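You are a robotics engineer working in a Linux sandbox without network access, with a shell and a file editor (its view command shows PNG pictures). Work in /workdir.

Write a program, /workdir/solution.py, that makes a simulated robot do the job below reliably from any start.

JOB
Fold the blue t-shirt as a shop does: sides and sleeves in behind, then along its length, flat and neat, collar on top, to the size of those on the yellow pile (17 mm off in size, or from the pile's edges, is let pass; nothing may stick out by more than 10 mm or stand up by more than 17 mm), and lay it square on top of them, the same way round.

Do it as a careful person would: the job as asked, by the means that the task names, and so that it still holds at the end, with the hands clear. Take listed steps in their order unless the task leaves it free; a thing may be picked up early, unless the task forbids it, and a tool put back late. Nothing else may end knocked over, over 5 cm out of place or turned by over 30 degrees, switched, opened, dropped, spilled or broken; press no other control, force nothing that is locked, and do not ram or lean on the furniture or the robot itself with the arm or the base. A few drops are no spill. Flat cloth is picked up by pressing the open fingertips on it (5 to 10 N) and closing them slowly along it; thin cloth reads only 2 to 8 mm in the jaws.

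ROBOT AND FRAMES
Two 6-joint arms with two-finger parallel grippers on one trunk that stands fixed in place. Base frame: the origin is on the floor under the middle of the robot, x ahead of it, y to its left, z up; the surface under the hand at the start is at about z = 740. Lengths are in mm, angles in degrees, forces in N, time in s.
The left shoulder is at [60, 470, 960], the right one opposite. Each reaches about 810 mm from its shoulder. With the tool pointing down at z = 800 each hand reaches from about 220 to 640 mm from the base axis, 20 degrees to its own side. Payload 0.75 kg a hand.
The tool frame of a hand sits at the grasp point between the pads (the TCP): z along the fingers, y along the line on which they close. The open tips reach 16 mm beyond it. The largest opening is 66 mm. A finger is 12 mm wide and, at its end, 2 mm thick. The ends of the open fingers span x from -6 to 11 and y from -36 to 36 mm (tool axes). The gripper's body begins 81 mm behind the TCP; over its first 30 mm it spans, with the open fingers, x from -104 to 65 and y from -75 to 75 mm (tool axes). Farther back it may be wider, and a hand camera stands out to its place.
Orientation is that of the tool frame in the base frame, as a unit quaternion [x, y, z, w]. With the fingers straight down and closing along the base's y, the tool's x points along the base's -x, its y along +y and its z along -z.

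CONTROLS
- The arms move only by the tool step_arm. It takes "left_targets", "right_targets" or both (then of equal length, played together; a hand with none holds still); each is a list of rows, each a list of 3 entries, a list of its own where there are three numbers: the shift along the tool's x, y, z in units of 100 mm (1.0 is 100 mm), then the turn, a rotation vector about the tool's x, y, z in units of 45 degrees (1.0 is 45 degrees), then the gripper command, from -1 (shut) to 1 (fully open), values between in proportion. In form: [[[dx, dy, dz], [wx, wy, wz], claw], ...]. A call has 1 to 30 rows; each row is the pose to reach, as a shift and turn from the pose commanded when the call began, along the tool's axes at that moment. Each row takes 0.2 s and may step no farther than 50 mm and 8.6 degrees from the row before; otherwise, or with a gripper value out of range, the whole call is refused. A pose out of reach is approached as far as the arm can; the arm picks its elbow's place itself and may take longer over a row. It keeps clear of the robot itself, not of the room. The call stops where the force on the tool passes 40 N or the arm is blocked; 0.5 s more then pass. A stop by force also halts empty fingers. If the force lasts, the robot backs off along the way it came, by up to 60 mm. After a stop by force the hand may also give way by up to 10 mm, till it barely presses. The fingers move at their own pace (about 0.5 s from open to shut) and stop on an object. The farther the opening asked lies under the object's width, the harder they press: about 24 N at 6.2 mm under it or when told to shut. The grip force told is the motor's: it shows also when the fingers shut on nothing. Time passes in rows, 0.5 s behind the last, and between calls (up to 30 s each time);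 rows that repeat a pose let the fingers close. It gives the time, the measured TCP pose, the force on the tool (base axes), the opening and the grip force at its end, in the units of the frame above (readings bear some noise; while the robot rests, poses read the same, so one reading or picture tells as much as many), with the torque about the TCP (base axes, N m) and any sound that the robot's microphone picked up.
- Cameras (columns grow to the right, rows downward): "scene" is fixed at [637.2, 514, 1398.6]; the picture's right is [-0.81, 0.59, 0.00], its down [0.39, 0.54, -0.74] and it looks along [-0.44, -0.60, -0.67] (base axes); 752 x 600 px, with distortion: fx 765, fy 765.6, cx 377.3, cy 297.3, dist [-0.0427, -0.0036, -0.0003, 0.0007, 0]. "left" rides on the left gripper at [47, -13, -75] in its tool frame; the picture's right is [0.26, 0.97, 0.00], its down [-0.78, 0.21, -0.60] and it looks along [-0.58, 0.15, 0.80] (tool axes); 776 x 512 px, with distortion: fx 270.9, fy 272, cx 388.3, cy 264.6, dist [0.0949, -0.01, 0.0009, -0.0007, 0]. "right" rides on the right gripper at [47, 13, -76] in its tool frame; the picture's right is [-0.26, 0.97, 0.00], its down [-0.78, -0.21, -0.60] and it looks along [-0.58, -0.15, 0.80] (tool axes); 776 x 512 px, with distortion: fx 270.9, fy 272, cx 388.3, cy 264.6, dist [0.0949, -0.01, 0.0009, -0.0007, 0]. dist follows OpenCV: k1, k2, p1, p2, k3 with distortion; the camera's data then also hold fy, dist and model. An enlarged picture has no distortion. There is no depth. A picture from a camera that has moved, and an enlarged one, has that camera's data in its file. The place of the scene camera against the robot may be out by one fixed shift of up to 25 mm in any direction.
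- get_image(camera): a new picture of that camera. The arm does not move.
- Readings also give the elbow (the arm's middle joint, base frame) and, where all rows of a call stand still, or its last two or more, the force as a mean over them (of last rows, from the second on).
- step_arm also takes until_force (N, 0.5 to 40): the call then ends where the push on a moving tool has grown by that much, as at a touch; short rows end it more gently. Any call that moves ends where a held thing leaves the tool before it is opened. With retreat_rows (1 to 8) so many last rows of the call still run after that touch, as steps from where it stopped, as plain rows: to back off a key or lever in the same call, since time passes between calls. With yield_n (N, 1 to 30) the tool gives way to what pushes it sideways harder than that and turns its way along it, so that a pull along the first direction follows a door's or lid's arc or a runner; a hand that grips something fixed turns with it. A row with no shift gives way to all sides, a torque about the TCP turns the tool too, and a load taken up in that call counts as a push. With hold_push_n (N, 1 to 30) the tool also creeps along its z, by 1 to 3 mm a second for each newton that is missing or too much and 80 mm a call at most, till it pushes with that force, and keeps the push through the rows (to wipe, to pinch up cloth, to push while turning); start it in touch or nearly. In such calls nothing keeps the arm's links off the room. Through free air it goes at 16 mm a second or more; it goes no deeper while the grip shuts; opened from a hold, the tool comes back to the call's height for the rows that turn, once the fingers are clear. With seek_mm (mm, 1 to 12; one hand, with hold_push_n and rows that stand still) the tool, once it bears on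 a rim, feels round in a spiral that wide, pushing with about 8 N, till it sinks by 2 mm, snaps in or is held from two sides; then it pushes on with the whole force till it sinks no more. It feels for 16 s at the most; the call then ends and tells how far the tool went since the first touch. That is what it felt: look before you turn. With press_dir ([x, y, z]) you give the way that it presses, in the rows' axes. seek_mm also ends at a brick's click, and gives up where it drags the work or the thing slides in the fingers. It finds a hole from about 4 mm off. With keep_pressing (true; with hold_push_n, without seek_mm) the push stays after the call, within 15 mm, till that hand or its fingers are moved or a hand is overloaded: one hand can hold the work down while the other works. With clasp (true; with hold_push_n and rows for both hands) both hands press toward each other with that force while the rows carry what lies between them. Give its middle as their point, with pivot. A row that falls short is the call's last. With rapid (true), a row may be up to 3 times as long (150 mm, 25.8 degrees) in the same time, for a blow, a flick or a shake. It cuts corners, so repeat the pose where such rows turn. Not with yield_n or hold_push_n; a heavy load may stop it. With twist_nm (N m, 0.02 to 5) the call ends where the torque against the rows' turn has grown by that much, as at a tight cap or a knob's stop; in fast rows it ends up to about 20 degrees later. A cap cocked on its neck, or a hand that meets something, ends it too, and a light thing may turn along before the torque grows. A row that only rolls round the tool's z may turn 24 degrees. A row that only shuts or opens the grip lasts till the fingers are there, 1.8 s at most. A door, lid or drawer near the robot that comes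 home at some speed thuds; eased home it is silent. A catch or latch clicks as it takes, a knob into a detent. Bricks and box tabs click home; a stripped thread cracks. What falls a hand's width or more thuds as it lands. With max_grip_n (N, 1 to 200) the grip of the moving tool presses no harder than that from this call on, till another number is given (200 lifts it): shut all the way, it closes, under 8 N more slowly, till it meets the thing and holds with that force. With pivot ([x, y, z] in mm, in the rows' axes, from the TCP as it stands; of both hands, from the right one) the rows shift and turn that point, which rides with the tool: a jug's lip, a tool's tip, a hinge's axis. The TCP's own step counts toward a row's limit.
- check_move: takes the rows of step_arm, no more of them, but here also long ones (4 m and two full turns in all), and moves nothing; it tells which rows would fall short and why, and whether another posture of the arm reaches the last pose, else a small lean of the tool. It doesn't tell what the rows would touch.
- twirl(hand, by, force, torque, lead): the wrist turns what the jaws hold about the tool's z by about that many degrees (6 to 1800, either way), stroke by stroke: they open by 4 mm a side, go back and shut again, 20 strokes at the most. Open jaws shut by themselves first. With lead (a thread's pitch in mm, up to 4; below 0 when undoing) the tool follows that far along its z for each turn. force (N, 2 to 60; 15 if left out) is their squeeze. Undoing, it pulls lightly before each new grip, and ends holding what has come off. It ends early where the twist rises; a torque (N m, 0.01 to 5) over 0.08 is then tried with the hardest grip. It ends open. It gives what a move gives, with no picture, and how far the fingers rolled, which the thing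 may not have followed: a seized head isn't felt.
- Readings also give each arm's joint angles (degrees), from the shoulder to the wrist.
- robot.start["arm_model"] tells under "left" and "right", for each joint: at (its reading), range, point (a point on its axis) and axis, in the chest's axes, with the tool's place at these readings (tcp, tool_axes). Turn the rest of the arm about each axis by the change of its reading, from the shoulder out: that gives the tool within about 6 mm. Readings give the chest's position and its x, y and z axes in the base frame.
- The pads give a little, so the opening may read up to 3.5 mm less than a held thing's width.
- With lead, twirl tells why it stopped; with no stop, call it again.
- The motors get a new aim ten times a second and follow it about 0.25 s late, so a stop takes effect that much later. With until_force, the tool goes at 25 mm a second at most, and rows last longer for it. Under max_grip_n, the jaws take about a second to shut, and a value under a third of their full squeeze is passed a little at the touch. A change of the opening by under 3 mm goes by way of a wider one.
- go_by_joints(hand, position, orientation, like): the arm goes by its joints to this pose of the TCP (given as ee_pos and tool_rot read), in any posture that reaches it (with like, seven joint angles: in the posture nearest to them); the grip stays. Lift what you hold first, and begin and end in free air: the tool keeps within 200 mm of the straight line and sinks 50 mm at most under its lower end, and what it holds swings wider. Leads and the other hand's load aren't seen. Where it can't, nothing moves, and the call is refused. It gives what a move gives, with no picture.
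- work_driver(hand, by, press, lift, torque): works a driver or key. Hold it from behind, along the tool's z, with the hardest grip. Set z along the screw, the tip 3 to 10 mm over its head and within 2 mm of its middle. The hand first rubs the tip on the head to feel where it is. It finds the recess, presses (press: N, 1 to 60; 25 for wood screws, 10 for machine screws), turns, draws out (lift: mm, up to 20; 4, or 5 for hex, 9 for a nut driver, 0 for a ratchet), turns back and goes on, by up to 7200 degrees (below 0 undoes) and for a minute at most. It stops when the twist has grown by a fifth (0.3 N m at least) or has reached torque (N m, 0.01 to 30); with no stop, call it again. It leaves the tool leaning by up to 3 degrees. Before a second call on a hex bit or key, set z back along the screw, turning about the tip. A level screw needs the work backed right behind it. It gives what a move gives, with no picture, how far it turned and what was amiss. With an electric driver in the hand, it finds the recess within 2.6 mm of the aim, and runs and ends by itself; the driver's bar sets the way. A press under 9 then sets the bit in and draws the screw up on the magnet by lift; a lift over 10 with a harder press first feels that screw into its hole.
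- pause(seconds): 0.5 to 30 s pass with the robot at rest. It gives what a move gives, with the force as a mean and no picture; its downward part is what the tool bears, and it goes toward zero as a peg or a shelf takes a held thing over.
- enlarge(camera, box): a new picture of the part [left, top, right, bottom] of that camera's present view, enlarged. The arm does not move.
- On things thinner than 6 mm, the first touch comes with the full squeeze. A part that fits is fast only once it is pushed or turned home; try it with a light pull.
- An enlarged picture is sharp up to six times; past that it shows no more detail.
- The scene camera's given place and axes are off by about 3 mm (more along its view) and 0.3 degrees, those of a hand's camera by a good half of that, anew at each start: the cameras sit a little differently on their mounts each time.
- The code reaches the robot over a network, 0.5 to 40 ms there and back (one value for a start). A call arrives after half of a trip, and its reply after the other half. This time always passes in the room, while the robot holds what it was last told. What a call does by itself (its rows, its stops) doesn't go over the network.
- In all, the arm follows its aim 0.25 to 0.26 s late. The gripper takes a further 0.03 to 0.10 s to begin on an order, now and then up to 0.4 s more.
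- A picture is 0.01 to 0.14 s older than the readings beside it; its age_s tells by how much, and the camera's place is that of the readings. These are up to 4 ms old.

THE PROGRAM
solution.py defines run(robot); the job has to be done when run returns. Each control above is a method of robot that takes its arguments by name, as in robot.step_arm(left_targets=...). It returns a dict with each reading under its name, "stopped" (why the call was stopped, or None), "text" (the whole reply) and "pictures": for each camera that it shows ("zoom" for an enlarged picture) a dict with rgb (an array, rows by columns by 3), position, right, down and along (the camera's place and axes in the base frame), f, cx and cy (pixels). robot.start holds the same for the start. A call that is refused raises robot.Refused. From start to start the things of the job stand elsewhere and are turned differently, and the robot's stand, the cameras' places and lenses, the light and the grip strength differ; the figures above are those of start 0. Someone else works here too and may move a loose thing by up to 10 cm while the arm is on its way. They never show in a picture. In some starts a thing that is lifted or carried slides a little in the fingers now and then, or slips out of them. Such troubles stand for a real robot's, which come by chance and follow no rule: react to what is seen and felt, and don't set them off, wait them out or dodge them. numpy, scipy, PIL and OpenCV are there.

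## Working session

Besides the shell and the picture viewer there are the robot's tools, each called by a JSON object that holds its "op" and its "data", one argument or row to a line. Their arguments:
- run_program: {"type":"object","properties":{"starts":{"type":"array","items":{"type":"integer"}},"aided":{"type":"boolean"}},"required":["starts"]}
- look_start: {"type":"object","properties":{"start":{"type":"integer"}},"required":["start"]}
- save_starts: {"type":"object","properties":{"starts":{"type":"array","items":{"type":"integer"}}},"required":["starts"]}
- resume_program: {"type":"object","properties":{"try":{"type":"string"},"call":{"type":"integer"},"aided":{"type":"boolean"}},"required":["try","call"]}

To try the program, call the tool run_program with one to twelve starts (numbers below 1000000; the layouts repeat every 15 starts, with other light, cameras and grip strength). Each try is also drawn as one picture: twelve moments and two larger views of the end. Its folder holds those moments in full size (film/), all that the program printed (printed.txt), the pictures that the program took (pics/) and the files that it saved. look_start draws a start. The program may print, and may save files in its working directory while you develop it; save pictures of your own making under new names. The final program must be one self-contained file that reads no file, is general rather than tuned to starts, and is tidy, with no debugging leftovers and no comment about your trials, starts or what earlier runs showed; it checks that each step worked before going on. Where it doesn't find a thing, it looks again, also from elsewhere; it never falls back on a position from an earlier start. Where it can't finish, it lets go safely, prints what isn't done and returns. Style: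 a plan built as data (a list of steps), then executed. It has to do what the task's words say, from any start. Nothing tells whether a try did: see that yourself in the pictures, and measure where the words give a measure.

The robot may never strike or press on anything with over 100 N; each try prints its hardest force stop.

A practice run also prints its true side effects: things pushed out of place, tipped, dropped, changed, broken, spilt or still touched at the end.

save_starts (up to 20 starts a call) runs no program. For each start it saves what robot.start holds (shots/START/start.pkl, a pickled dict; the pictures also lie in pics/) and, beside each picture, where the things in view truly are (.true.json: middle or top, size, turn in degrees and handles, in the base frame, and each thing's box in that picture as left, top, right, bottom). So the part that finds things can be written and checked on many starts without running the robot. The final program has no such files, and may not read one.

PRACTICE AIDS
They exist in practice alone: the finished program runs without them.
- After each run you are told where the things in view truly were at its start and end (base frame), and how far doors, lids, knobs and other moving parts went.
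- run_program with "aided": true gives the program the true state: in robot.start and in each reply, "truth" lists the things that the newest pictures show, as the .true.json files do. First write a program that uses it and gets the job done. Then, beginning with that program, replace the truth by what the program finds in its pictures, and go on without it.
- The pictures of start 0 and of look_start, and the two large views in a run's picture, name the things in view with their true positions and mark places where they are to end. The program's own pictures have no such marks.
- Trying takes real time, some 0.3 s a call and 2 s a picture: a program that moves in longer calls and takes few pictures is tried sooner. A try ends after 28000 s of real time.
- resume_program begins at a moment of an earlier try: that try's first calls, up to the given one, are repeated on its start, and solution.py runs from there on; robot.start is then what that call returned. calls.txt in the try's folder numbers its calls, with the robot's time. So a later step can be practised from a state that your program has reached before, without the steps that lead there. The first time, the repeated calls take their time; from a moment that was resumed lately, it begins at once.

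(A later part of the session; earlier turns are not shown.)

View /workdir/view/a.png

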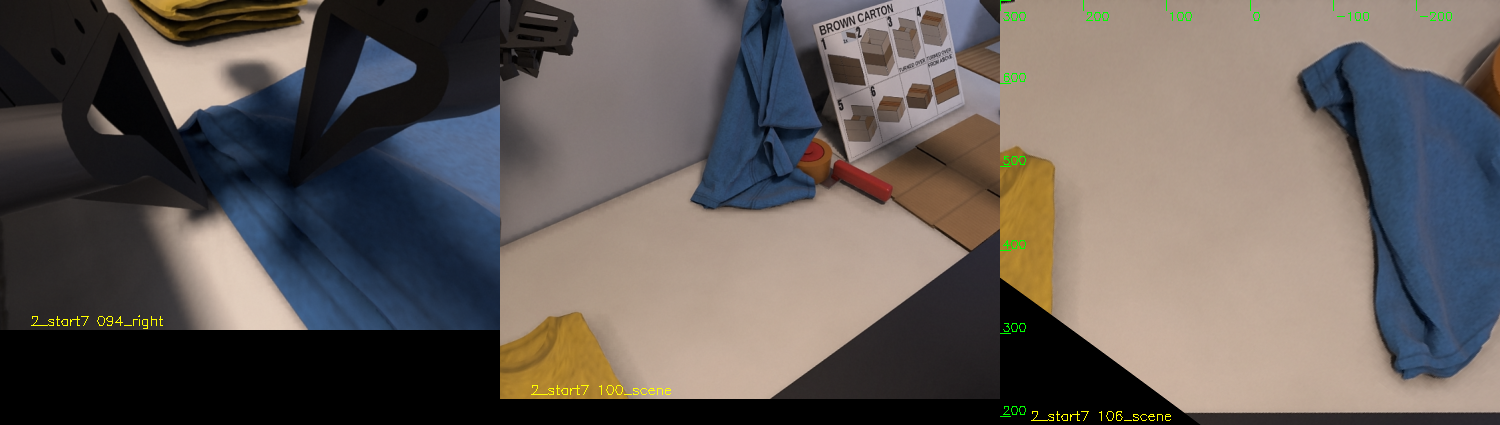

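```bash
cd /workdir; ls; ls dev runs; wc -l dev/*.py; cat dev/base.py
```

```text
dev
pics
runs
shots
solution.py
start0
view
dev:
base.py
exp10.py
exp11.py
exp12.py
exp13.py
exp14.py
exp2.py
exp3.py
exp4.py
exp5.py
exp6.py
exp7.py
exp8.py
exp9.py
log.txt
mock.py
mont.py
ov.py
util.py

runs:
002_start11
003_start0
004_start0
004_start1
004_start14
004_start7
005_start1
005_start12
005_start14
006_start0
006_start1
006_start14
006_start6
007_start0
007_start1
007_start14
007_start7
008_start7
009_start7
010_start7
011_start7
012_start7
013_start7
014_start7
015_start7
016_start7
017_start7
018_start7
019_start7
020_start7
021_start7
022_start7
  264 dev/base.py
    4 dev/exp10.py
    9 dev/exp11.py
   15 dev/exp12.py
    6 dev/exp13.py
   16 dev/exp14.py
   36 dev/exp2.py
   44 dev/exp3.py
   53 dev/exp4.py
   61 dev/exp5.py
   15 dev/exp6.py
   15 dev/exp7.py
   14 dev/exp8.py
    9 dev/exp9.py
   31 dev/mock.py
   17 dev/mont.py
   16 dev/ov.py
   38 dev/util.py
  663 total
import numpy as np, time, pickle, json, cv2
from scipy.spatial.transform import Rotation as Rot, Slerp

HANDS=('left','right')
SH={'left':np.array([60.,470,960]),'right':np.array([60.,-470,960])}
DOWN = np.array([[-1.,0,0],[0,1,0],[0,0,-1]])
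TZ=740.
def other(h): return 'left' if h=='right' else 'right'
def unit(v):
    v=np.array(v,float); return v/np.linalg.norm(v)
def tool(yaw=0, lean=0, toward=None):
    "fingers down, turned by yaw, then leaned so that the tips point towards the bearing"
    t=np.radians(yaw if toward is None else toward)
    return Rot.from_rotvec(np.radians(lean)*np.array([np.sin(t),-np.cos(t),0])).as_matrix()@Rot.from_euler('z',yaw,degrees=True).as_matrix() @ DOWN
def bearing(h,p): return np.degrees(np.arctan2(p[1]-SH[h][1],p[0]-SH[h][0]))
def ik(h,p,R):
    w=np.asarray(p)-199.7*R[:,2]-SH[h]; d=np.linalg.norm(w); a,b=305.9,300.
    b0=np.arctan2(w[1],w[0]); el=np.arctan2(w[2],np.hypot(w[0],w[1]))
    dd=min(d,a+b-0.01)
    up=el+np.arccos(np.clip((a*a+dd*dd-b*b)/(2*a*dd),-1,1)); bend=np.pi-np.arccos(np.clip((a*a+b*b-dd*dd)/(2*a*b),-1,1))
    F=Rot.from_euler('ZY',[b0,-(up-bend)]).as_matrix()
    M=F.T@np.c_[R[:,2],R[:,1],-R[:,0]]
    e=Rot.from_matrix(M).as_euler('XYX',degrees=True)
    return d,np.array([np.degrees(b0),90-np.degrees(up)-11.3,np.degrees(bend)+11.3,*e])
def ok(h,p,R):
    d,q=ik(h,p,R)
    return d<598 and q[2]<165 and -100<q[1]<68 and 8<q[4]<122 and abs(q[3])<165 and abs(q[5])<168
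def reach_tool(h,p,yaw=None,lo=0,hi=100):
    b=bearing(h,p)
    for lean in np.arange(lo,hi,2.):
        R=tool(b if yaw is None else yaw,lean,b)
        if ok(h,p,R): return R
    raise RuntimeError(f'no reach {h} {p}')

LOG=open('log.txt','w')
def log(*a): print(*a,file=LOG,flush=True)
JL=open('jl.txt','w')
def jl(*a): print(json.dumps(a),file=JL,flush=True)
def fk(h,q):
    up=np.radians(90-q[1]-11.3); b0=np.radians(q[0]); fo=up-np.radians(q[2]-11.3)
    d=lambda e:np.array([np.cos(b0)*np.cos(e),np.sin(b0)*np.cos(e),np.sin(e)])
    M=Rot.from_euler('ZY',[b0,-fo]).as_matrix()@Rot.from_euler('XYX',q[3:],degrees=True).as_matrix()
    R=np.c_[-M[:,2],M[:,1],M[:,0]]
    return SH[h]+305.9*d(up)+300*d(fo)+199.7*R[:,2],R
def joints(h,p,R):
    d,q=ik(h,p,R)
    if abs(q[3])>90: q[3:]=[(q[3]+360)%360-180,-q[4],(q[5]+360)%360-180]
    return q
def ok(h,p,R):
    d,_=ik(h,p,R); q=joints(h,p,R)
    return d<598 and q[2]<165 and -100<q[1]<68 and -100<q[4]<122 and abs(q[5])<168
class Bot:
    def swing(s,goals,speed=250,**kw):
        qs={h:(joints(h,*s.cmd[h]),joints(h,*g[:2])) for h,g in goals.items()}
        n=2
        while True:
            tr={h:[(*fk(h,a+(b-a)*i/n),s.g[h]+((goals[h][2] if len(goals[h])>2 else s.g[h])-s.g[h])*i/n) for i in range(n+1)] for h,(a,b) in qs.items()}
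            if all(np.linalg.norm(u[0]-v[0])<speed*.196 and Rot.from_matrix(u[1].T@v[1]).magnitude()<.145 for t in tr.values() for u,v in zip(t,t[1:])): break
            n+=1
        return s.play({h:t[1:] for h,t in tr.items()},**kw)
    def __init__(s, robot, verbose=True):
        s.r=robot; st=robot.start; s.last=st; s.v=verbose; s.truth=None; s.t0=time.time()
        s.cmd={h:(np.array(st[h+'_ee_pos']), Rot.from_quat(st[h+'_tool_rot']).as_matrix()) for h in HANDS}
        s.g={h:(1. if st[h+'_width']>60 else -1. if st[h+'_grip_force']>10 else st[h+'_width']/33-1) for h in HANDS}
        s.note(st)
    def note(s,o):
        for t in o.get('truth',[]) if isinstance(o.get('truth'),list) else (o.get('truth') or {}).get('things',[]):
            if t['name'].startswith('blue'): s.truth=t
    def pos(s,h): return np.array(s.last[h+'_ee_pos'])
    def rot(s,h): return Rot.from_quat(s.last[h+'_tool_rot']).as_matrix()
    def look(s,cam):
        o=s.r.get_image(camera=cam); s.note(o)
        if s.truth and s.v: log('   look',cam,'call',s.r._n,{k:s.truth[k] for k in ('own_corners','neck','lies_open','top_z')})
        return o['pictures'][cam]
    def play(s,tracks,**kw):
        "tracks: hand -> list of (p,R,g), one per row"
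        n=len(next(iter(tracks.values())))
        for i in range(0,n,30):
            args={}
            for h,tr in tracks.items():
                p0,R0=s.cmd[h]
                args[h+'_targets']=[[list(map(float,R0.T@(p-p0)/100)),list(map(float,Rot.from_matrix(R0.T@R).as_rotvec(degrees=True)/45)),float(np.clip(g,-1,1))] for p,R,g in tr[i:i+30]]
            o=s.r.step_arm(**args,**kw); s.last=o
            for h,tr in tracks.items():
                p,R,g=tr[i:i+30][-1]; s.cmd[h]=(np.array(p,float),R); s.g[h]=g
                lost=o['stopped'] or (h+' hand out of reach') in o['text'] or 'hold_push_n' in kw
                if s.v: log('t=%.1f real=%.0f #%d %s cmd %s err %s w %.1f F %s %s'%(o['time'],time.time()-s.t0,s.r._n,h,np.round(p),np.round(s.pos(h)-p,1),o[h+'_width'],o[h+'_ft_force'],kw or ''))
                jl(h,[joints(h,*x[:2]).round(2).tolist() for x in tr[i:i+30]],o[h+'_joint angles'],bool(lost))
                if lost: s.cmd[h]=(s.pos(h),s.rot(h))
            extra=[l for l in o['text'].split('\n') if not any(k in l for k in ('mean force','_ee_pos','_tool_rot','_ft_','_width','_grip_force','_joint angles','_elbow','chest','time:','joints allow'))]
            if extra and s.v: log('     ',extra, o['stopped'])
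            if o['stopped'] or 'out of reach' in o['text']:
                for h in tracks:
                    try:
                        s.last=s.r.go_by_joints(hand=h,position=s.pos(h).tolist(),orientation=s.last[h+'_tool_rot']); s.cmd[h]=(s.pos(h),s.rot(h)); log('resync',h,s.last['time'])
                    except s.r.Refused as e: log('resync refused',e)
                break
        return o
    def path(s,ways,speed=200,turn=40,hold=0,**kw):
        "ways: hand -> list of waypoints (p,R,g); None keeps the value"
        cur={h:(*s.cmd[h],s.g[h]) for h in ways}; tr={h:[] for h in ways}
        for k in range(len(next(iter(ways.values())))):
            nxt={}; n=1
            for h in ways:
                w=tuple(ways[h][k])+(None,)*(3-len(ways[h][k]))
                nxt[h]=tuple(c if x is None else x for c,x in zip(cur[h],w)); 
                nxt[h]=(np.array(nxt[h][0],float),)+nxt[h][1:]
                ang=Rot.from_matrix(cur[h][1].T@nxt[h][1]).magnitude()*57.3
                n=max(n,int(np.ceil(max(np.linalg.norm(nxt[h][0]-cur[h][0])/(speed*.2),ang/(turn*.2))-1e-6)))
            for h in ways:
                (p0,R0,g0),(p1,R1,g1)=cur[h],nxt[h]; rv=Rot.from_matrix(R0.T@R1).as_rotvec()
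                tr[h]+=[(p0+(p1-p0)*i/n,R0@Rot.from_rotvec(rv*i/n).as_matrix(),g0+(g1-g0)*i/n) for i in range(1,n+1)]
            cur=nxt
        for h in tr: tr[h]+=[tr[h][-1]]*hold
        return s.play(tr,**kw)
    def move(s,h,p=None,R=None,g=None,**kw): return s.path({h:[(p,R,g)]},**kw)

def close(b,hs,n=5):
    hs=[hs] if isinstance(hs,str) else hs
    b.play({h:[(b.cmd[h][0]+[0,0,-1.2*(i%2)],b.cmd[h][1],b.g[h]+(-1-b.g[h])*min(1,i/n)) for i in range(1,n+2)] for h in hs})
def snap(b,y0,x0=400):
    for k,sg in (('right',-1),('left',1)):
        p=np.array([x0,y0+sg*60,1040.]); b.swing({k:(p,reach_tool(k,p,0),1)}); b.look(k)
        b.swing({k:([350,sg*330,1050],tool(0))})

def wrap(a,p=360): return (a+p/2)%p-p/2
def C_(b): return np.array(b.truth['own_corners'])
def ang(d): return np.degrees(np.arctan2(d[1],d[0]))
def vec(a): return np.array([np.cos(np.radians(a)),np.sin(np.radians(a))])
def P3(p,z): return np.array([p[0],p[1],z],float)
def pinch_tool(h,p,closing):
    "closing: bearing of the line on which the jaws close"
    be=bearing(h,p); y0=be+wrap(closing-90-be,180); best=None
    for dy in range(-90,91,5):
        for lean in range(0,52,3):
            R=tool(y0+dy,lean)
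            if ok(h,p,R):
                c=abs(dy)+lean*.7
                if best is None or c<best[0]: best=(c,R,y0+dy,lean)
                break
    log('pinch tool',h,np.round(p),best[2:])
    return best[1]
def pinch(b,G,g0=.3,z=748):
    G={h:(P3(p,z+8),pinch_tool(h,P3(p,z+8),c)) for h,(p,c) in G.items()}
    b.swing({h:(p-70*R[:,2],R,g0) for h,(p,R) in G.items()})
    b.path({h:[(p+[0,0,25],),(p-[0,0,8],)] for h,(p,R) in G.items()},speed=120)
    close(b,list(G),6)
    return G
def park(b):
    b.swing({'left':([300,380,1050],tool(0),1),'right':([300,-380,1050],tool(0),1)})

def settle(b,T,n=2,tol=2.5,zw=1):
    "T: hand -> wanted measured position"
    for i in range(n):
        e={h:(np.array(p)-b.pos(h))*[1,1,zw] for h,p in T.items()}
        if max(np.linalg.norm(x) for x in e.values())<tol: break
        b.path({h:[(b.cmd[h][0]+e[h],)] for h in T})
def nip(b,G,w=32,press=6,z=756):
    "G: hand -> (xy, R)"
    G={h:(P3(p,z),R) for h,(p,R) in G.items()}
    b.swing({h:(p+[0,0,70],R,w/33-1) for h,(p,R) in G.items()})
    b.path({h:[(p+[0,0,28],)] for h,(p,R) in G.items()},speed=120)
    settle(b,{h:p+[0,0,24] for h,(p,R) in G.items()},1)
    b.path({h:[(b.cmd[h][0]-[0,0,24+press],)] for h in G},speed=80)
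    for h in G: b.look(h)
    close(b,list(G),5)
    for h in G: b.look(h)
def let_go(b,hs,w=26,back=None):
    b.play({h:[(b.cmd[h][0]+[0,0,1.5*i],b.cmd[h][1],w/33-1) for i in (1,2)] for h in hs})
    b.path({h:[(b.cmd[h][0]+(np.array([0,0,25]) if back is None else back[h]),),(b.cmd[h][0]+[0,0,90]+(0 if back is None else back[h]),)] for h in hs},speed=150)
def flap(b,h,p,q,closing,prof=((.15,.17),(.5,.42),(.8,.3),(1,0)),w=32,zend=766,turn=0):
    p=np.array(p,float); q=np.array(q,float)
    R=pinch_tool(h,P3(p,750),closing); nip(b,{h:(p,R)},w,press=3)
    R1=Rot.from_euler('z',turn,degrees=True).as_matrix()@R
    be=bearing(h,q); hh=max(H for t,H in prof)*np.linalg.norm(q-p)
    for lean in range(0,50,2):
        R2=Rot.from_rotvec(np.radians(lean)*np.array([np.sin(np.radians(be)),-np.cos(np.radians(be)),0])).as_matrix()@R1
        if ok(h,P3(q,zend-6),R2) and ok(h,P3(q,zend+hh*.8),R2): break
    d=np.linalg.norm(q-p)/2; sl=Slerp([0,1],Rot.from_matrix([R,R2]))
    b.path({h:[(P3(p+(q-p)*t,zend+H*2*d),sl(min(t,1)).as_matrix()) for t,H in prof]},speed=130)
    settle(b,{h:P3(q,zend)},1)
    b.look('scene')
    let_go(b,[h],24)
def park1(b,h): b.swing({h:([300,380 if h=='left' else -380,1050],tool(0),1)})
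def smooth_path(b,ways,T,hold=0,**kw):
    "ways: hand -> list of (p,R); played in T seconds with soft start and end"
    tr={}; hs=list(ways); n=int(round(T/.2))
    W={h:[b.cmd[h]]+list(ways[h]) for h in hs}
    s=np.r_[0,np.cumsum([max(max(np.linalg.norm(W[h][i+1][0]-W[h][i][0]),Rot.from_matrix(W[h][i+1][1].T@W[h][i][1]).magnitude()*334)+1e-3 for h in hs) for i in range(len(W[hs[0]])-1)])]
    n=max(n,int(s[-1]/49+3.5))
    v=np.minimum(1,np.minimum(np.arange(1,n+1),np.arange(n,0,-1))/3.5); u=np.cumsum(v)/v.sum()*s[-1]; u[-1]=s[-1]
    for h in hs:
        P=np.array([w[0] for w in W[h]]); sl=Slerp(s,Rot.from_matrix([w[1] for w in W[h]]))
        tr[h]=[(np.array([np.interp(x,s,P[:,k]) for k in range(3)]),sl(min(x,s[-1])).as_matrix(),b.g[h]) for x in u]
        tr[h]+=[tr[h][-1]]*hold
    return b.play(tr,**kw)
def hang_tool(h,p,sg,lo=0):
    for lean in range(lo,90,2):
        R=tool(-sg*90,lean,0)
        if ok(h,p,R): return R
    return reach_tool(h,p,-sg*90)
from scipy import ndimage as ndi
def project(c,P):
    Q=(np.asarray(P,float)-c['position'])@np.array([c['right'],c['down'],c['along']]).T
    z=np.maximum(Q[...,2],1e-3); x=Q[...,0]/z; y=Q[...,1]/z
    k1,k2,p1,p2,k3=c.get('dist',[0]*5)
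    r2=x*x+y*y; k=1+k1*r2+k2*r2**2+k3*r2**3
    u=(x*k+2*p1*x*y+p2*(r2+2*x*x))*c['f']+c['cx']; v=(y*k+p1*(r2+2*y*y)+2*p2*x*y)*c.get('fy',c['f'])+c['cy']
    bad=(Q[...,2]<1)|(r2>3.5)
    return np.stack([np.where(bad,-9999,u),np.where(bad,-9999,v)],-1)
def blue(rgb):
    f=cv2.GaussianBlur(rgb.astype(np.float32),(0,0),1)
    k=np.log((f[...,2]+6)/(f[...,0]+6))
    lab,n=ndi.label(k>.25); good=np.bincount(lab[k>.55],minlength=n+1)>30; good[0]=False
    return good[lab]
def sample(c,m,P):
    uv=project(c,P); return ndi.map_coordinates(m.astype(np.float32),[uv[...,1],uv[...,0]],order=1,cval=0)
def edge(c,p,n,z=744,span=30):
    "how far the cloth's edge lies from p along n"
    s=np.arange(-span,span+.1,.5); v=sample(c,blue(c['rgb']),np.c_[p[0]+s*n[0],p[1]+s*n[1],0*s+z])>.5
    i=np.flatnonzero(v[:-1]&~v[1:])
    return s[i[np.abs(s[i]).argmin()]] if len(i) else None
def corner(c,p,n,z=745,span=38):
    g=np.stack(np.meshgrid(*[np.arange(-span,span+.1,1.)]*2),-1).reshape(-1,2); g=g[np.hypot(*g.T)<span]
    g=g[sample(c,blue(c['rgb']),np.c_[g+p,np.full(len(g),z)])>.5]
    if not len(g): return np.zeros(2)
    s=g@n; top=g[s>s.max()-7].mean(0)
    return top+(s.max()-top@n)*n
def nip2(b,G,w=32,inside=8,press=3,rows=5,z=757,pics=False,tip_=False):
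    "G: hand -> (edge point, outward normal bearing, R)"
    T={h:P3(p,z) for h,(p,a,R) in G.items()}
    b.swing({h:(T[h]+[0,0,70],R,1) for h,(p,a,R) in G.items()})
    b.path({h:[(T[h]+[0,0,26],)] for h in G},speed=120)
    for h,(p,a,R) in G.items():
        c=b.look(h); e=corner(c,np.array(p),vec(a)) if tip_ else (edge(c,p,vec(a)) or 0)*vec(a); log('edge',h,np.round(e))
        T[h][:2]+=e-(inside[h] if isinstance(inside,dict) else inside)*vec(a)
    def tip(h): return b.pos(h)+(b.rot(h)-G[h][2])[:,2]*16
    b.path({h:[(b.cmd[h][0]+T[h]+[0,0,min(18,b.pos(h)[2]-z)]-tip(h),None,(w[h] if isinstance(w,dict) else w)/33-1)] for h in G})
    log('miss',{h:np.round(tip(h)-T[h],1) for h in G})
    b.path({h:[(b.cmd[h][0]+T[h]-[0,0,press]-tip(h),)] for h in G},speed=80)
    log('miss',{h:np.round(tip(h)-T[h],1) for h in G})
    if pics:
        for h in G: b.look(h)
    close(b,list(G),rows)
    if pics:
        for h in G: b.look(h)
def lean_for(h,pts,R1):
    be=np.radians(bearing(h,pts[0]))
    for lean in range(0,70,2):
        R2=Rot.from_rotvec(np.radians(lean)*np.array([np.sin(be),-np.cos(be),0])).as_matrix()@R1
        if all(ok(h,p,R2) for p in pts): break
    return R2
def flap2(b,G,prof=((.15,.17),(.5,.42),(.8,.3),(1,0)),zend=768,tip_=True,T=2.5,w=32,inside=9):
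    "G: hand -> (edge point, outward bearing, place for the fingertips, turn)"
    nip2(b,{h:(p,a,pinch_tool(h,P3(p,750),a)) for h,(p,a,q,t) in G.items()},w=w,inside=inside,press=1,tip_=tip_)
    W={}
    for h,(p,a,q,turn) in G.items():
        p=b.pos(h)[:2]; q=np.array(q,float); D=np.linalg.norm(q-p); R=b.cmd[h][1]; W[h]=[]
        for t,H in prof:
            x=P3(p+(q-p)*t,zend+H*D)
            W[h].append((x,lean_for(h,[x,x-[0,0,6]],Rot.from_euler('z',turn*min(t,1),degrees=True).as_matrix()@R)))
    smooth_path(b,W,T); log('widths',[b.last[h+'_width'] for h in G])
    settle(b,{h:P3(g[2],zend) for h,g in G.items()},1)
    let_go(b,list(G),24)
```

```bash
cd /workdir; cat dev/exp14.py; cat runs/022_start7/log.txt; ls runs/022_start7/pics | head -50; cat dev/ov.py
```

```text
def run(robot):
    b=Bot(robot)
    nip2(b,{'left':((655,86),35,pinch_tool('left',np.array([650,86,750.]),35)),'right':((228,86),180,tool(65))},w={'left':32,'right':50},inside={'left':9,'right':20},press=1,pics=True)
    log('widths',[b.last[h+'_width'] for h in HANDS])
    c=(b.pos('left')+b.pos('right'))[:2]/2; w=np.linalg.norm((b.pos('left')-b.pos('right'))[:2])/2+2; log('w',w)
    y0=-15
    def both(c,z,a):
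        G={}
        for h,sg in (('left',1),('right',-1)):
            p=P3(np.array(c)+sg*w*vec(a),z); G[h]=(p,reach_tool(h,p,-sg*45*(a/90)+(1-a/90)*(-45 if sg>0 else 65)))
        return G
    def go(W,T,hold=0): smooth_path(b,{h:[x[h] for x in W] for h in HANDS},T,hold)
    go([both(c+[0,-30],850,0),both(c+[0,-60],1000,10),both((480,y0),1130,45),both((600,y0),1130,90)],5,4); b.look('scene')
    go([both((590,y0),1105,90),both((530,y0),1055,90),both((440,y0),960,90),both((330,y0),845,90),both((255,y0),776,90)],4)
    let_go(b,HANDS,30)
    park(b); b.look('scene')
pinch tool left [650.  86. 750.] (np.float64(-55.0), 48)
t=101.1 real=2 #2 left cmd [655.  86. 827.] err [ 1.2  8.8 -5.2] w 66.0 F [-5.9, 3.2, 1.7] 
t=101.1 real=2 #2 right cmd [228.  86. 827.] err [11.6  5.2  1.8] w 66.0 F [-4.3, -11.8, 0.4] 
t=102.0 real=4 #3 left cmd [655.  86. 783.] err [ 1.1  9.  -3.3] w 66.0 F [-8.0, 4.1, 3.0] 
t=102.0 real=4 #3 right cmd [228.  86. 783.] err [11.9  6.3  7.1] w 66.0 F [0.6, 1.1, 1.3] 
edge left [-12.  -9.]
edge right [ 1. -0.]
t=103.3 real=10 #6 left cmd [634.  63. 778.] err [ -0.3   7.6 -14. ] w 32.0 F [6.2, -3.7, -2.6] 
t=103.3 real=10 #6 right cmd [237.  80. 768.] err [13.7  3.3  0.3] w 50.0 F [2.6, 6.9, -0.2] 
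miss {'left': array([-1.6, -1.5,  7.3]), 'right': array([ 1.7, -3. , 11.2])}
t=104.0 real=13 #7 left cmd [636.  64. 770.] err [-1.   5.5 -4.1] w 32.0 F [-5.7, 3.0, 3.6] 
t=104.0 real=13 #7 right cmd [235.  83. 756.] err [15.1  0.1  5.2] w 49.8 F [-5.8, -14.0, 6.0] 
miss {'left': array([-0.6, -2.1,  8.9]), 'right': array([ 1.4, -3.3,  3.9])}
t=105.7 real=23 #10 left cmd [636.  64. 770.] err [ 0.1  5.8 -5.2] w 0.0 F [-6.4, 3.6, 2.4] 
t=105.7 real=23 #10 right cmd [235.  83. 756.] err [17.4  2.3  4.5] w 3.4 F [0.1, 1.0, 3.3] 
widths [0.0, 3.4]
w 193.8927369652119
t=112.1 real=46 #13 left cmd [ 600.  179. 1130.] err [  3.8   2.9 -14.9] w 0.0 F [-2.1, 0.1, -2.9] 
t=112.1 real=46 #13 right cmd [ 600. -209. 1130.] err [ 0.7 -0.8  8.7] w 3.2 F [-7.6, -3.4, -5.2] 
t=116.6 real=64 #15 left cmd [255. 179. 776.] err [ 7.3 -1.1  3.6] w 0.0 F [0.8, -0.7, 1.9] 
t=116.6 real=64 #15 right cmd [ 255. -209.  776.] err [13.1  2.2 11.1] w 3.2 F [0.9, 0.4, 1.4] 
t=117.5 real=68 #16 left cmd [255. 179. 779.] err [ 5.4 -0.3  0.2] w 29.9 F [0.5, 0.1, -1.7] 
t=117.5 real=68 #16 right cmd [ 255. -209.  779.] err [10.2  0.2  7.6] w 30.3 F [-0.2, -1.6, 0.7] 
t=118.8 real=70 #17 left cmd [255. 179. 869.] err [ 1.   5.  -6.5] w 29.9 F [-0.8, -0.1, -2.6] 
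t=118.8 real=70 #17 right cmd [ 255. -209.  869.] err [ 5.6 -2.7  0.2] w 30.3 F [-0.3, 0.4, -2.2] 
t=120.8 real=71 #18 left cmd [ 300.  380. 1050.] err [-2.8  1.3 -6.7] w 65.8 F [0.2, -1.0, -2.0] 
t=120.8 real=71 #18 right cmd [ 300. -380. 1050.] err [-2.1  2.1  2.9] w 66.0 F [-0.9, -0.9, -2.5] 
085_scene.json
085_scene.png
088_left.json
088_left.png
089_right.json
089_right.png
093_left.json
093_left.png
094_right.json
094_right.png
096_left.json
096_left.png
097_right.json
097_right.png
100_scene.json
100_scene.png
106_scene.json
106_scene.png
import sys,glob,os; sys.path.insert(0,'/workdir/dev')
from util import *
# ov.py out cols scale files... : ortho views for files marked with '@z', raw otherwise
out,cols,s=sys.argv[1],int(sys.argv[2]),float(sys.argv[3]); ims=[]
xr=eval(os.environ.get('XR','(170,750)')); yr=eval(os.environ.get('YR','(-350,450)'))
for f in sys.argv[4:]:
    if '@' in f:
        f,z=f.split('@'); im=ortho(load(f),float(z),xr,yr,s)
    else:
        im=np.array(Image.open(f).convert('RGB'))
        if 'scene' not in f and 'film' not in f and 'zoom' not in f: im=im[::-1,::-1]
        k=min((yr[1]-yr[0])/s/im.shape[1],(xr[1]-xr[0])/s/im.shape[0]); im=cv2.resize(im,None,fx=k,fy=k,interpolation=cv2.INTER_AREA)
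    im=np.ascontiguousarray(im); cv2.putText(im,f.split('/')[-3][-8:]+' '+os.path.basename(f)[:-4],(30,im.shape[0]-5),0,.45,(255,255,0),1); ims.append(im)
w=max(i.shape[1] for i in ims); h=max(i.shape[0] for i in ims); M=np.zeros((h*((len(ims)+cols-1)//cols),w*cols,3),np.uint8)
for i,im in enumerate(ims): M[(i//cols)*h:(i//cols)*h+im.shape[0],(i%cols)*w:(i%cols)*w+im.shape[1]]=im
save(M,out)
```

```bash
cd /workdir; cat dev/exp5.py dev/exp7.py dev/exp8.py dev/exp12.py; cat dev/util.py; for r in 007_start0 007_start1 007_start14 007_start7 011_start7 008_start7 009_start7 010_start7; do echo $r $(ls runs/$r/pics/*.png | xargs -n1 basename | tr '\n' ' '); done
```

```text
def C_(b): return np.array(b.truth['own_corners'])
def air_grab(b,h,i,depth=0,up=14):
    t=C_(b)[i]+[0,0,up]
    be=bearing(h,t); R=tool(be,85); z=R[:,2]
    b.swing({h:(t-130*z-[0,0,20],R,1)}); b.look(h)
    t=C_(b)[i]+[0,0,up]
    b.move(h,t+depth*z,R,speed=150); b.look(h)
    close(b,h,3)
def wrap(a,p=360): return (a+p/2)%p-p/2
def lay(b,y0,w,hang):
    def both(x,z): 
        return {h:(np.array([x,y0+sg*w,z]),reach_tool(h,[x,y0+sg*w,z],-sg*50,lo=20)) for h,sg in (('left',1),('right',-1))}
    b.swing(both(620,TZ+hang+30)); b.look('scene')
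    W=[both(620,TZ+hang-10),both(450,TZ+hang*.4),both(330,800),both(255,765)]
    b.path({h:[x[h] for x in W] for h in HANDS},speed=170)
    b.path({h:[(None,None,-.1)] for h in HANDS})
    b.path({k:[(b.cmd[k][0]+[0,0,60],None,.3),(b.cmd[k][0]+[30,0,160],None,1)] for k in HANDS})
    b.swing({'left':([300,330,1050],tool(0),1),'right':([300,-330,1050],tool(0),1)}); b.look('scene')
def pinch2(b,i,j):
    C=C_(b); c=np.array(b.truth['centre'])
    if C[i,1]<C[j,1]: i,j=j,i
    G={}
    for h,k in (('left',i),('right',j)):
        d=unit((c-C[k])[:2]); p=np.array([*(C[k,:2]+14*d),TZ+16]); p[0]=max(p[0],250)
        be=bearing(h,p); yaw=be+wrap(np.degrees(np.arctan2(d[1],d[0]))-be,180)
        for lean in range(0,46,3):
            R=tool(yaw,lean)
            if ok(h,p,R): break
        else: R=reach_tool(h,p)
        G[h]=(p,R)
    b.swing({h:(p-70*R[:,2],R,.5) for h,(p,R) in G.items()})
    b.path({h:[(p+[0,0,25],),(p-[0,0,8],)] for h,(p,R) in G.items()},speed=120)
    close(b,HANDS,6)
    for h in HANDS: b.look(h)
    b.path({h:[(p-70*R[:,2],)] for h,(p,R) in G.items()})
def run(robot):
    b=Bot(robot)
    c=np.array(b.truth['centre']); y0=b.truth['centre'][1]-130
    h='right'; o='left'
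    b.path({'left':[([300,330,1050],tool(0),1)],'right':[(c+[0,0,120],reach_tool(h,c+[0,0,120]),1)]})
    p=c*[1,1,0]+[0,0,778]
    b.move(h,p); close(b,h,5)
    top=np.array([400,0,1330.])
    b.move(h,p+[0,0,80],reach_tool(h,p+[0,0,80]))
    b.swing({h:(top,reach_tool(h,top,lo=80))})
    b.look('scene')
    if b.truth['top_z']<1000: return
    i=C_(b)[:,2].argmin()
    air_grab(b,o,i)
    b.move(h,g=1)
    top=np.array([420,30,1380.]); away=np.array([250,-300,1200.])
    b.swing({h:(away,tool(bearing(h,away),80),1)})
    b.swing({o:(top,reach_tool(o,top,lo=80))})
    b.look('scene')
    if b.truth['top_z']<1000: return
    j=C_(b)[:,2].argmin(); D=b.pos(o)[2]-C_(b)[j,2]-25
    air_grab(b,h,j); log('pair',i,j,D)
    lay(b,y0,D/2,330); snap(b,y0,480)
    if {i,j}!={2,3}:
        pinch2(b,2,3); lay(b,y0,195,350); snap(b,y0,480)
    pinch2(b,0,1); lay(b,y0,125,410); snap(b,y0,480)
def run(robot):
    b=Bot(robot); w=228; y0=-20; rot=30
    u=vec(rot); v=vec(rot+90)   # u: from the held line to the tail
    sh=np.array([430,y0]); M=sh-209*u+115*v
    def both(d,z):
        G={}
        for h,sg in (('left',1),('right',-1)):
            p=P3(M+d*u+sg*w*v,z); p[0]=max(p[0],265)
            G[h]=(p,reach_tool(h,p,-sg*50+rot,lo=20))
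        return G
    b.swing(both(370,TZ+360)); b.look('scene')
    W=[both(370,TZ+320),both(200,TZ+140),both(75,810),both(0,772)]
    b.path({h:[x[h] for x in W] for h in HANDS},speed=170)
    let_go(b,HANDS,40)
    park(b); b.look('scene')
def run(robot):
    b=Bot(robot); y0=-25
    nip2(b,{'left':((514,75),-28,tool(-118,5,-40)),'right':((402,-158),-28,tool(62))},inside=11,press=1)
    w=np.linalg.norm((b.pos('left')-b.pos('right'))[:2])/2; log('w',w)
    b.path({h:[(b.cmd[h][0]+[-10,0,70],)] for h in HANDS})
    if min(b.last[h+'_width'] for h in HANDS)<1: return
    def both(x,z,lo=0):
        return {h:(np.array([x,y0+sg*w,z]),hang_tool(h,[x,y0+sg*w,z],sg,lo)) for h,sg in (('left',1),('right',-1))}
    def go(W,T,hold=0): smooth_path(b,{h:[x[h] for x in W] for h in HANDS},T,hold)
    go([both(420,1170)],3)
    go([both(640,1160)],2.4,4); b.look('scene')
    go([both(630,1145),both(565,1095),both(450,965,30),both(330,840,20),both(255,774,10)],4)
    let_go(b,HANDS,30)
    park(b); b.look('scene')
def run(robot):
    b=Bot(robot); y0=-25
    G={'left':((636,138),50),'right':((636,-164),-50)}
    nip2(b,{h:(p,a,pinch_tool(h,P3(p,750),a)) for h,(p,a) in G.items()},inside=9,press=1,tip_=True,pics=True)
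    w=np.linalg.norm((b.pos('left')-b.pos('right'))[:2])/2+2; log('w',w)
    b.path({h:[(b.cmd[h][0]+[-40,0,60],)] for h in HANDS})
    if min(b.last[h+'_width'] for h in HANDS)<1: return
    def both(x,z,lo=0):
        return {h:(np.array([x,y0+sg*w,z]),reach_tool(h,[x,y0+sg*w,z],-sg*(70 if x>500 else 90),lo)) for h,sg in (('left',1),('right',-1))}
    def go(W,T,hold=0): smooth_path(b,{h:[x[h] for x in W] for h in HANDS},T,hold)
    go([both(450,1190)],3)
    go([both(660,1190)],2.4,4); b.look('scene')
    go([both(650,1172),both(580,1120),both(450,975),both(330,845),both(255,772)],4)
    let_go(b,HANDS,30)
    park(b); b.look('scene')
import json, pickle, numpy as np, cv2
from PIL import Image
def load(path):
    d=json.load(open(path.replace('.png','.json')))
    for k in ('position','right','down','along','dist'):
        if k in d: d[k]=np.array(d[k],float)
    d['rgb']=np.array(Image.open(path).convert('RGB'))
    return d
def project(c,P):
    Q=(np.asarray(P,float)-c['position'])@np.array([c['right'],c['down'],c['along']]).T
    z=np.maximum(Q[...,2],1e-3); x=Q[...,0]/z; y=Q[...,1]/z
    k1,k2,p1,p2,k3=c.get('dist',[0]*5)
    r2=x*x+y*y; k=1+k1*r2+k2*r2**2+k3*r2**3
    u=(x*k+2*p1*x*y+p2*(r2+2*x*x))*c['f']+c['cx']; v=(y*k+p1*(r2+2*y*y)+2*p2*x*y)*c.get('fy',c['f'])+c['cy']
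    bad=(Q[...,2]<1)|(r2>3.5)
    return np.stack([np.where(bad,-9999,u),np.where(bad,-9999,v)],-1)
def rays(c,uv):
    K=np.array([[c['f'],0,c['cx']],[0,c.get('fy',c['f']),c['cy']],[0,0,1]])
    n=cv2.undistortPointsIter(np.array(uv,float).reshape(-1,1,2),K,np.array(c.get('dist',[0]*5),float),None,None,(3,40,1e-8)).reshape(-1,2)
    d=n[:,:1]*c['right']+n[:,1:]*c['down']+c['along']
    return d/np.linalg.norm(d,axis=1,keepdims=True)
def onplane(c,uv,z):
    d=rays(c,uv); return c['position']+d*((z-c['position'][2])/d[:,2:])
def ortho(c,z=740,xr=(100,850),yr=(-600,600),s=1.0,grid=True):
    xs=np.arange(xr[1],xr[0],-s); ys=np.arange(yr[1],yr[0],-s)
    P=np.stack(list(np.meshgrid(xs,ys,indexing='ij'))+[np.full((len(xs),len(ys)),z)],-1)
    uv=project(c,P).astype(np.float32)
    im=cv2.remap(c['rgb'],uv[...,0],uv[...,1],cv2.INTER_LINEAR)
    if grid:
        for x in range(-200,1200,100):
            r=int((xr[1]-x)/s)
            cv2.line(im,(0,r),(im.shape[1],r),(0,255,0),1) if grid==2 else cv2.line(im,(0,r),(10,r),(0,255,0),1)
            cv2.putText(im,str(x),(2,r-2),0,0.4,(0,255,0),1)
        for y in range(-900,900,100):
            q=int((yr[1]-y)/s)
            cv2.line(im,(q,0),(q,im.shape[0] if grid==2 else 10),(0,255,0),1); cv2.putText(im,str(y),(q+2,20),0,0.4,(0,255,0),1)
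    return im
def save(im,f): Image.fromarray(im).save(f)
007_start0 000_left.png 000_right.png 000_scene.png 007_scene.png 010_left.png 013_left.png 019_scene.png 021_right.png 023_right.png 027_scene.png 035_scene.png 037_right.png 041_left.png 049_left.png 050_right.png 054_scene.png 062_scene.png 064_right.png 068_left.png 074_left.png 075_right.png 079_scene.png 085_scene.png 087_right.png 091_left.png
007_start1 000_left.png 000_right.png 000_scene.png 007_scene.png 009_left.png 011_left.png 018_scene.png
007_start14 000_left.png 000_right.png 000_scene.png 007_scene.png 009_left.png 011_left.png 018_scene.png 020_right.png 022_right.png 026_scene.png 032_scene.png 034_right.png 038_left.png 044_left.png 045_right.png 049_scene.png 055_scene.png 057_right.png 061_left.png 067_left.png 068_right.png 074_scene.png 080_scene.png 082_right.png 086_left.png
007_start7 000_left.png 000_right.png 000_scene.png 007_scene.png 009_left.png 011_left.png 018_scene.png 020_right.png 022_right.png 026_scene.png 035_scene.png 037_right.png 041_left.png 050_left.png 051_right.png 054_scene.png 063_scene.png 065_right.png 069_left.png 075_left.png 076_right.png 080_scene.png 089_scene.png 091_right.png 095_left.png
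011_start7 029_scene.png 035_scene.png
008_start7 044_scene.png
009_start7 045_scene.png
010_start7 045_scene.png 053_scene.png 055_scene.png 059_scene.png
```

```bash
cd /workdir; XR="(150,750)" YR="(-350,350)" python3 dev/ov.py view/a.png 3 1.4 runs/007_start0/pics/035_scene.png@745 runs/007_start14/pics/032_scene.png@745 runs/007_start7/pics/035_scene.png@745 runs/011_start7/pics/035_scene.png@745 runs/007_start7/pics/026_scene.png runs/007_start7/pics/018_scene.png; grep look runs/007_start7/log.txt | sed -n 1,12p; grep look runs/011_start7/log.txt
```

```text
   look scene call 7 {'own_corners': [[502.0, 69.0, 1154.0], [353.0, -40.0, 1020.0], [452.0, 51.0, 1073.0], [446.0, 22.0, 1331.0]], 'neck': [444.0, 48.0, 1311.0], 'lies_open': 0.12, 'top_z': 1356.0}
   look left call 9 {'own_corners': [[499.0, 69.0, 1151.0], [361.0, -33.0, 1016.0], [456.0, 50.0, 1071.0], [446.0, 22.0, 1329.0]], 'neck': [445.0, 47.0, 1309.0], 'lies_open': 0.12, 'top_z': 1354.0}
   look left call 11 {'own_corners': [[499.0, 69.0, 1151.0], [361.0, -34.0, 1016.0], [455.0, 50.0, 1071.0], [447.0, 22.0, 1329.0]], 'neck': [445.0, 47.0, 1309.0], 'lies_open': 0.12, 'top_z': 1354.0}
   look scene call 16 {'own_corners': [[379.0, -11.0, 1105.0], [422.0, 30.0, 1349.0], [415.0, 107.0, 1060.0], [474.0, 5.0, 893.0]], 'neck': [429.0, 27.0, 966.0], 'lies_open': 0.13, 'top_z': 1382.0}
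   look right call 18 {'own_corners': [[383.0, -14.0, 1107.0], [421.0, 31.0, 1352.0], [436.0, 94.0, 1061.0], [484.0, -9.0, 898.0]], 'neck': [444.0, 15.0, 970.0], 'lies_open': 0.13, 'top_z': 1385.0}
   look right call 20 {'own_corners': [[384.0, -16.0, 1107.0], [421.0, 31.0, 1352.0], [438.0, 95.0, 1062.0], [484.0, -7.0, 898.0]], 'neck': [445.0, 14.0, 971.0], 'lies_open': 0.12, 'top_z': 1385.0}
   look scene call 23 {'own_corners': [[613.0, -30.0, 860.0], [612.0, 153.0, 1085.0], [658.0, 60.0, 791.0], [615.0, -313.0, 1085.0]], 'neck': [630.0, -189.0, 860.0], 'lies_open': 0.23, 'top_z': 1108.0}
   look scene call 30 {'own_corners': [[476.0, -27.0, 742.0], [257.0, 160.0, 748.0], [592.0, 46.0, 747.0], [256.0, -305.0, 744.0]], 'neck': [493.0, -197.0, 742.0], 'lies_open': 0.64, 'top_z': 775.0}
   look right call 32 {'own_corners': [[476.0, -27.0, 742.0], [257.0, 160.0, 748.0], [592.0, 46.0, 747.0], [256.0, -305.0, 744.0]], 'neck': [493.0, -197.0, 742.0], 'lies_open': 0.64, 'top_z': 775.0}
   look left call 35 {'own_corners': [[476.0, -27.0, 742.0], [257.0, 160.0, 748.0], [592.0, 46.0, 747.0], [256.0, -305.0, 744.0]], 'neck': [493.0, -197.0, 742.0], 'lies_open': 0.64, 'top_z': 775.0}
   look left call 42 {'own_corners': [[477.0, -26.0, 742.0], [264.0, 163.0, 745.0], [592.0, 29.0, 748.0], [252.0, -294.0, 743.0]], 'neck': [494.0, -192.0, 744.0], 'lies_open': 0.63, 'top_z': 775.0}
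   look right call 43 {'own_corners': [[477.0, -26.0, 742.0], [264.0, 163.0, 745.0], [592.0, 29.0, 748.0], [252.0, -294.0, 743.0]], 'neck': [494.0, -192.0, 744.0], 'lies_open': 0.63, 'top_z': 775.0}
```

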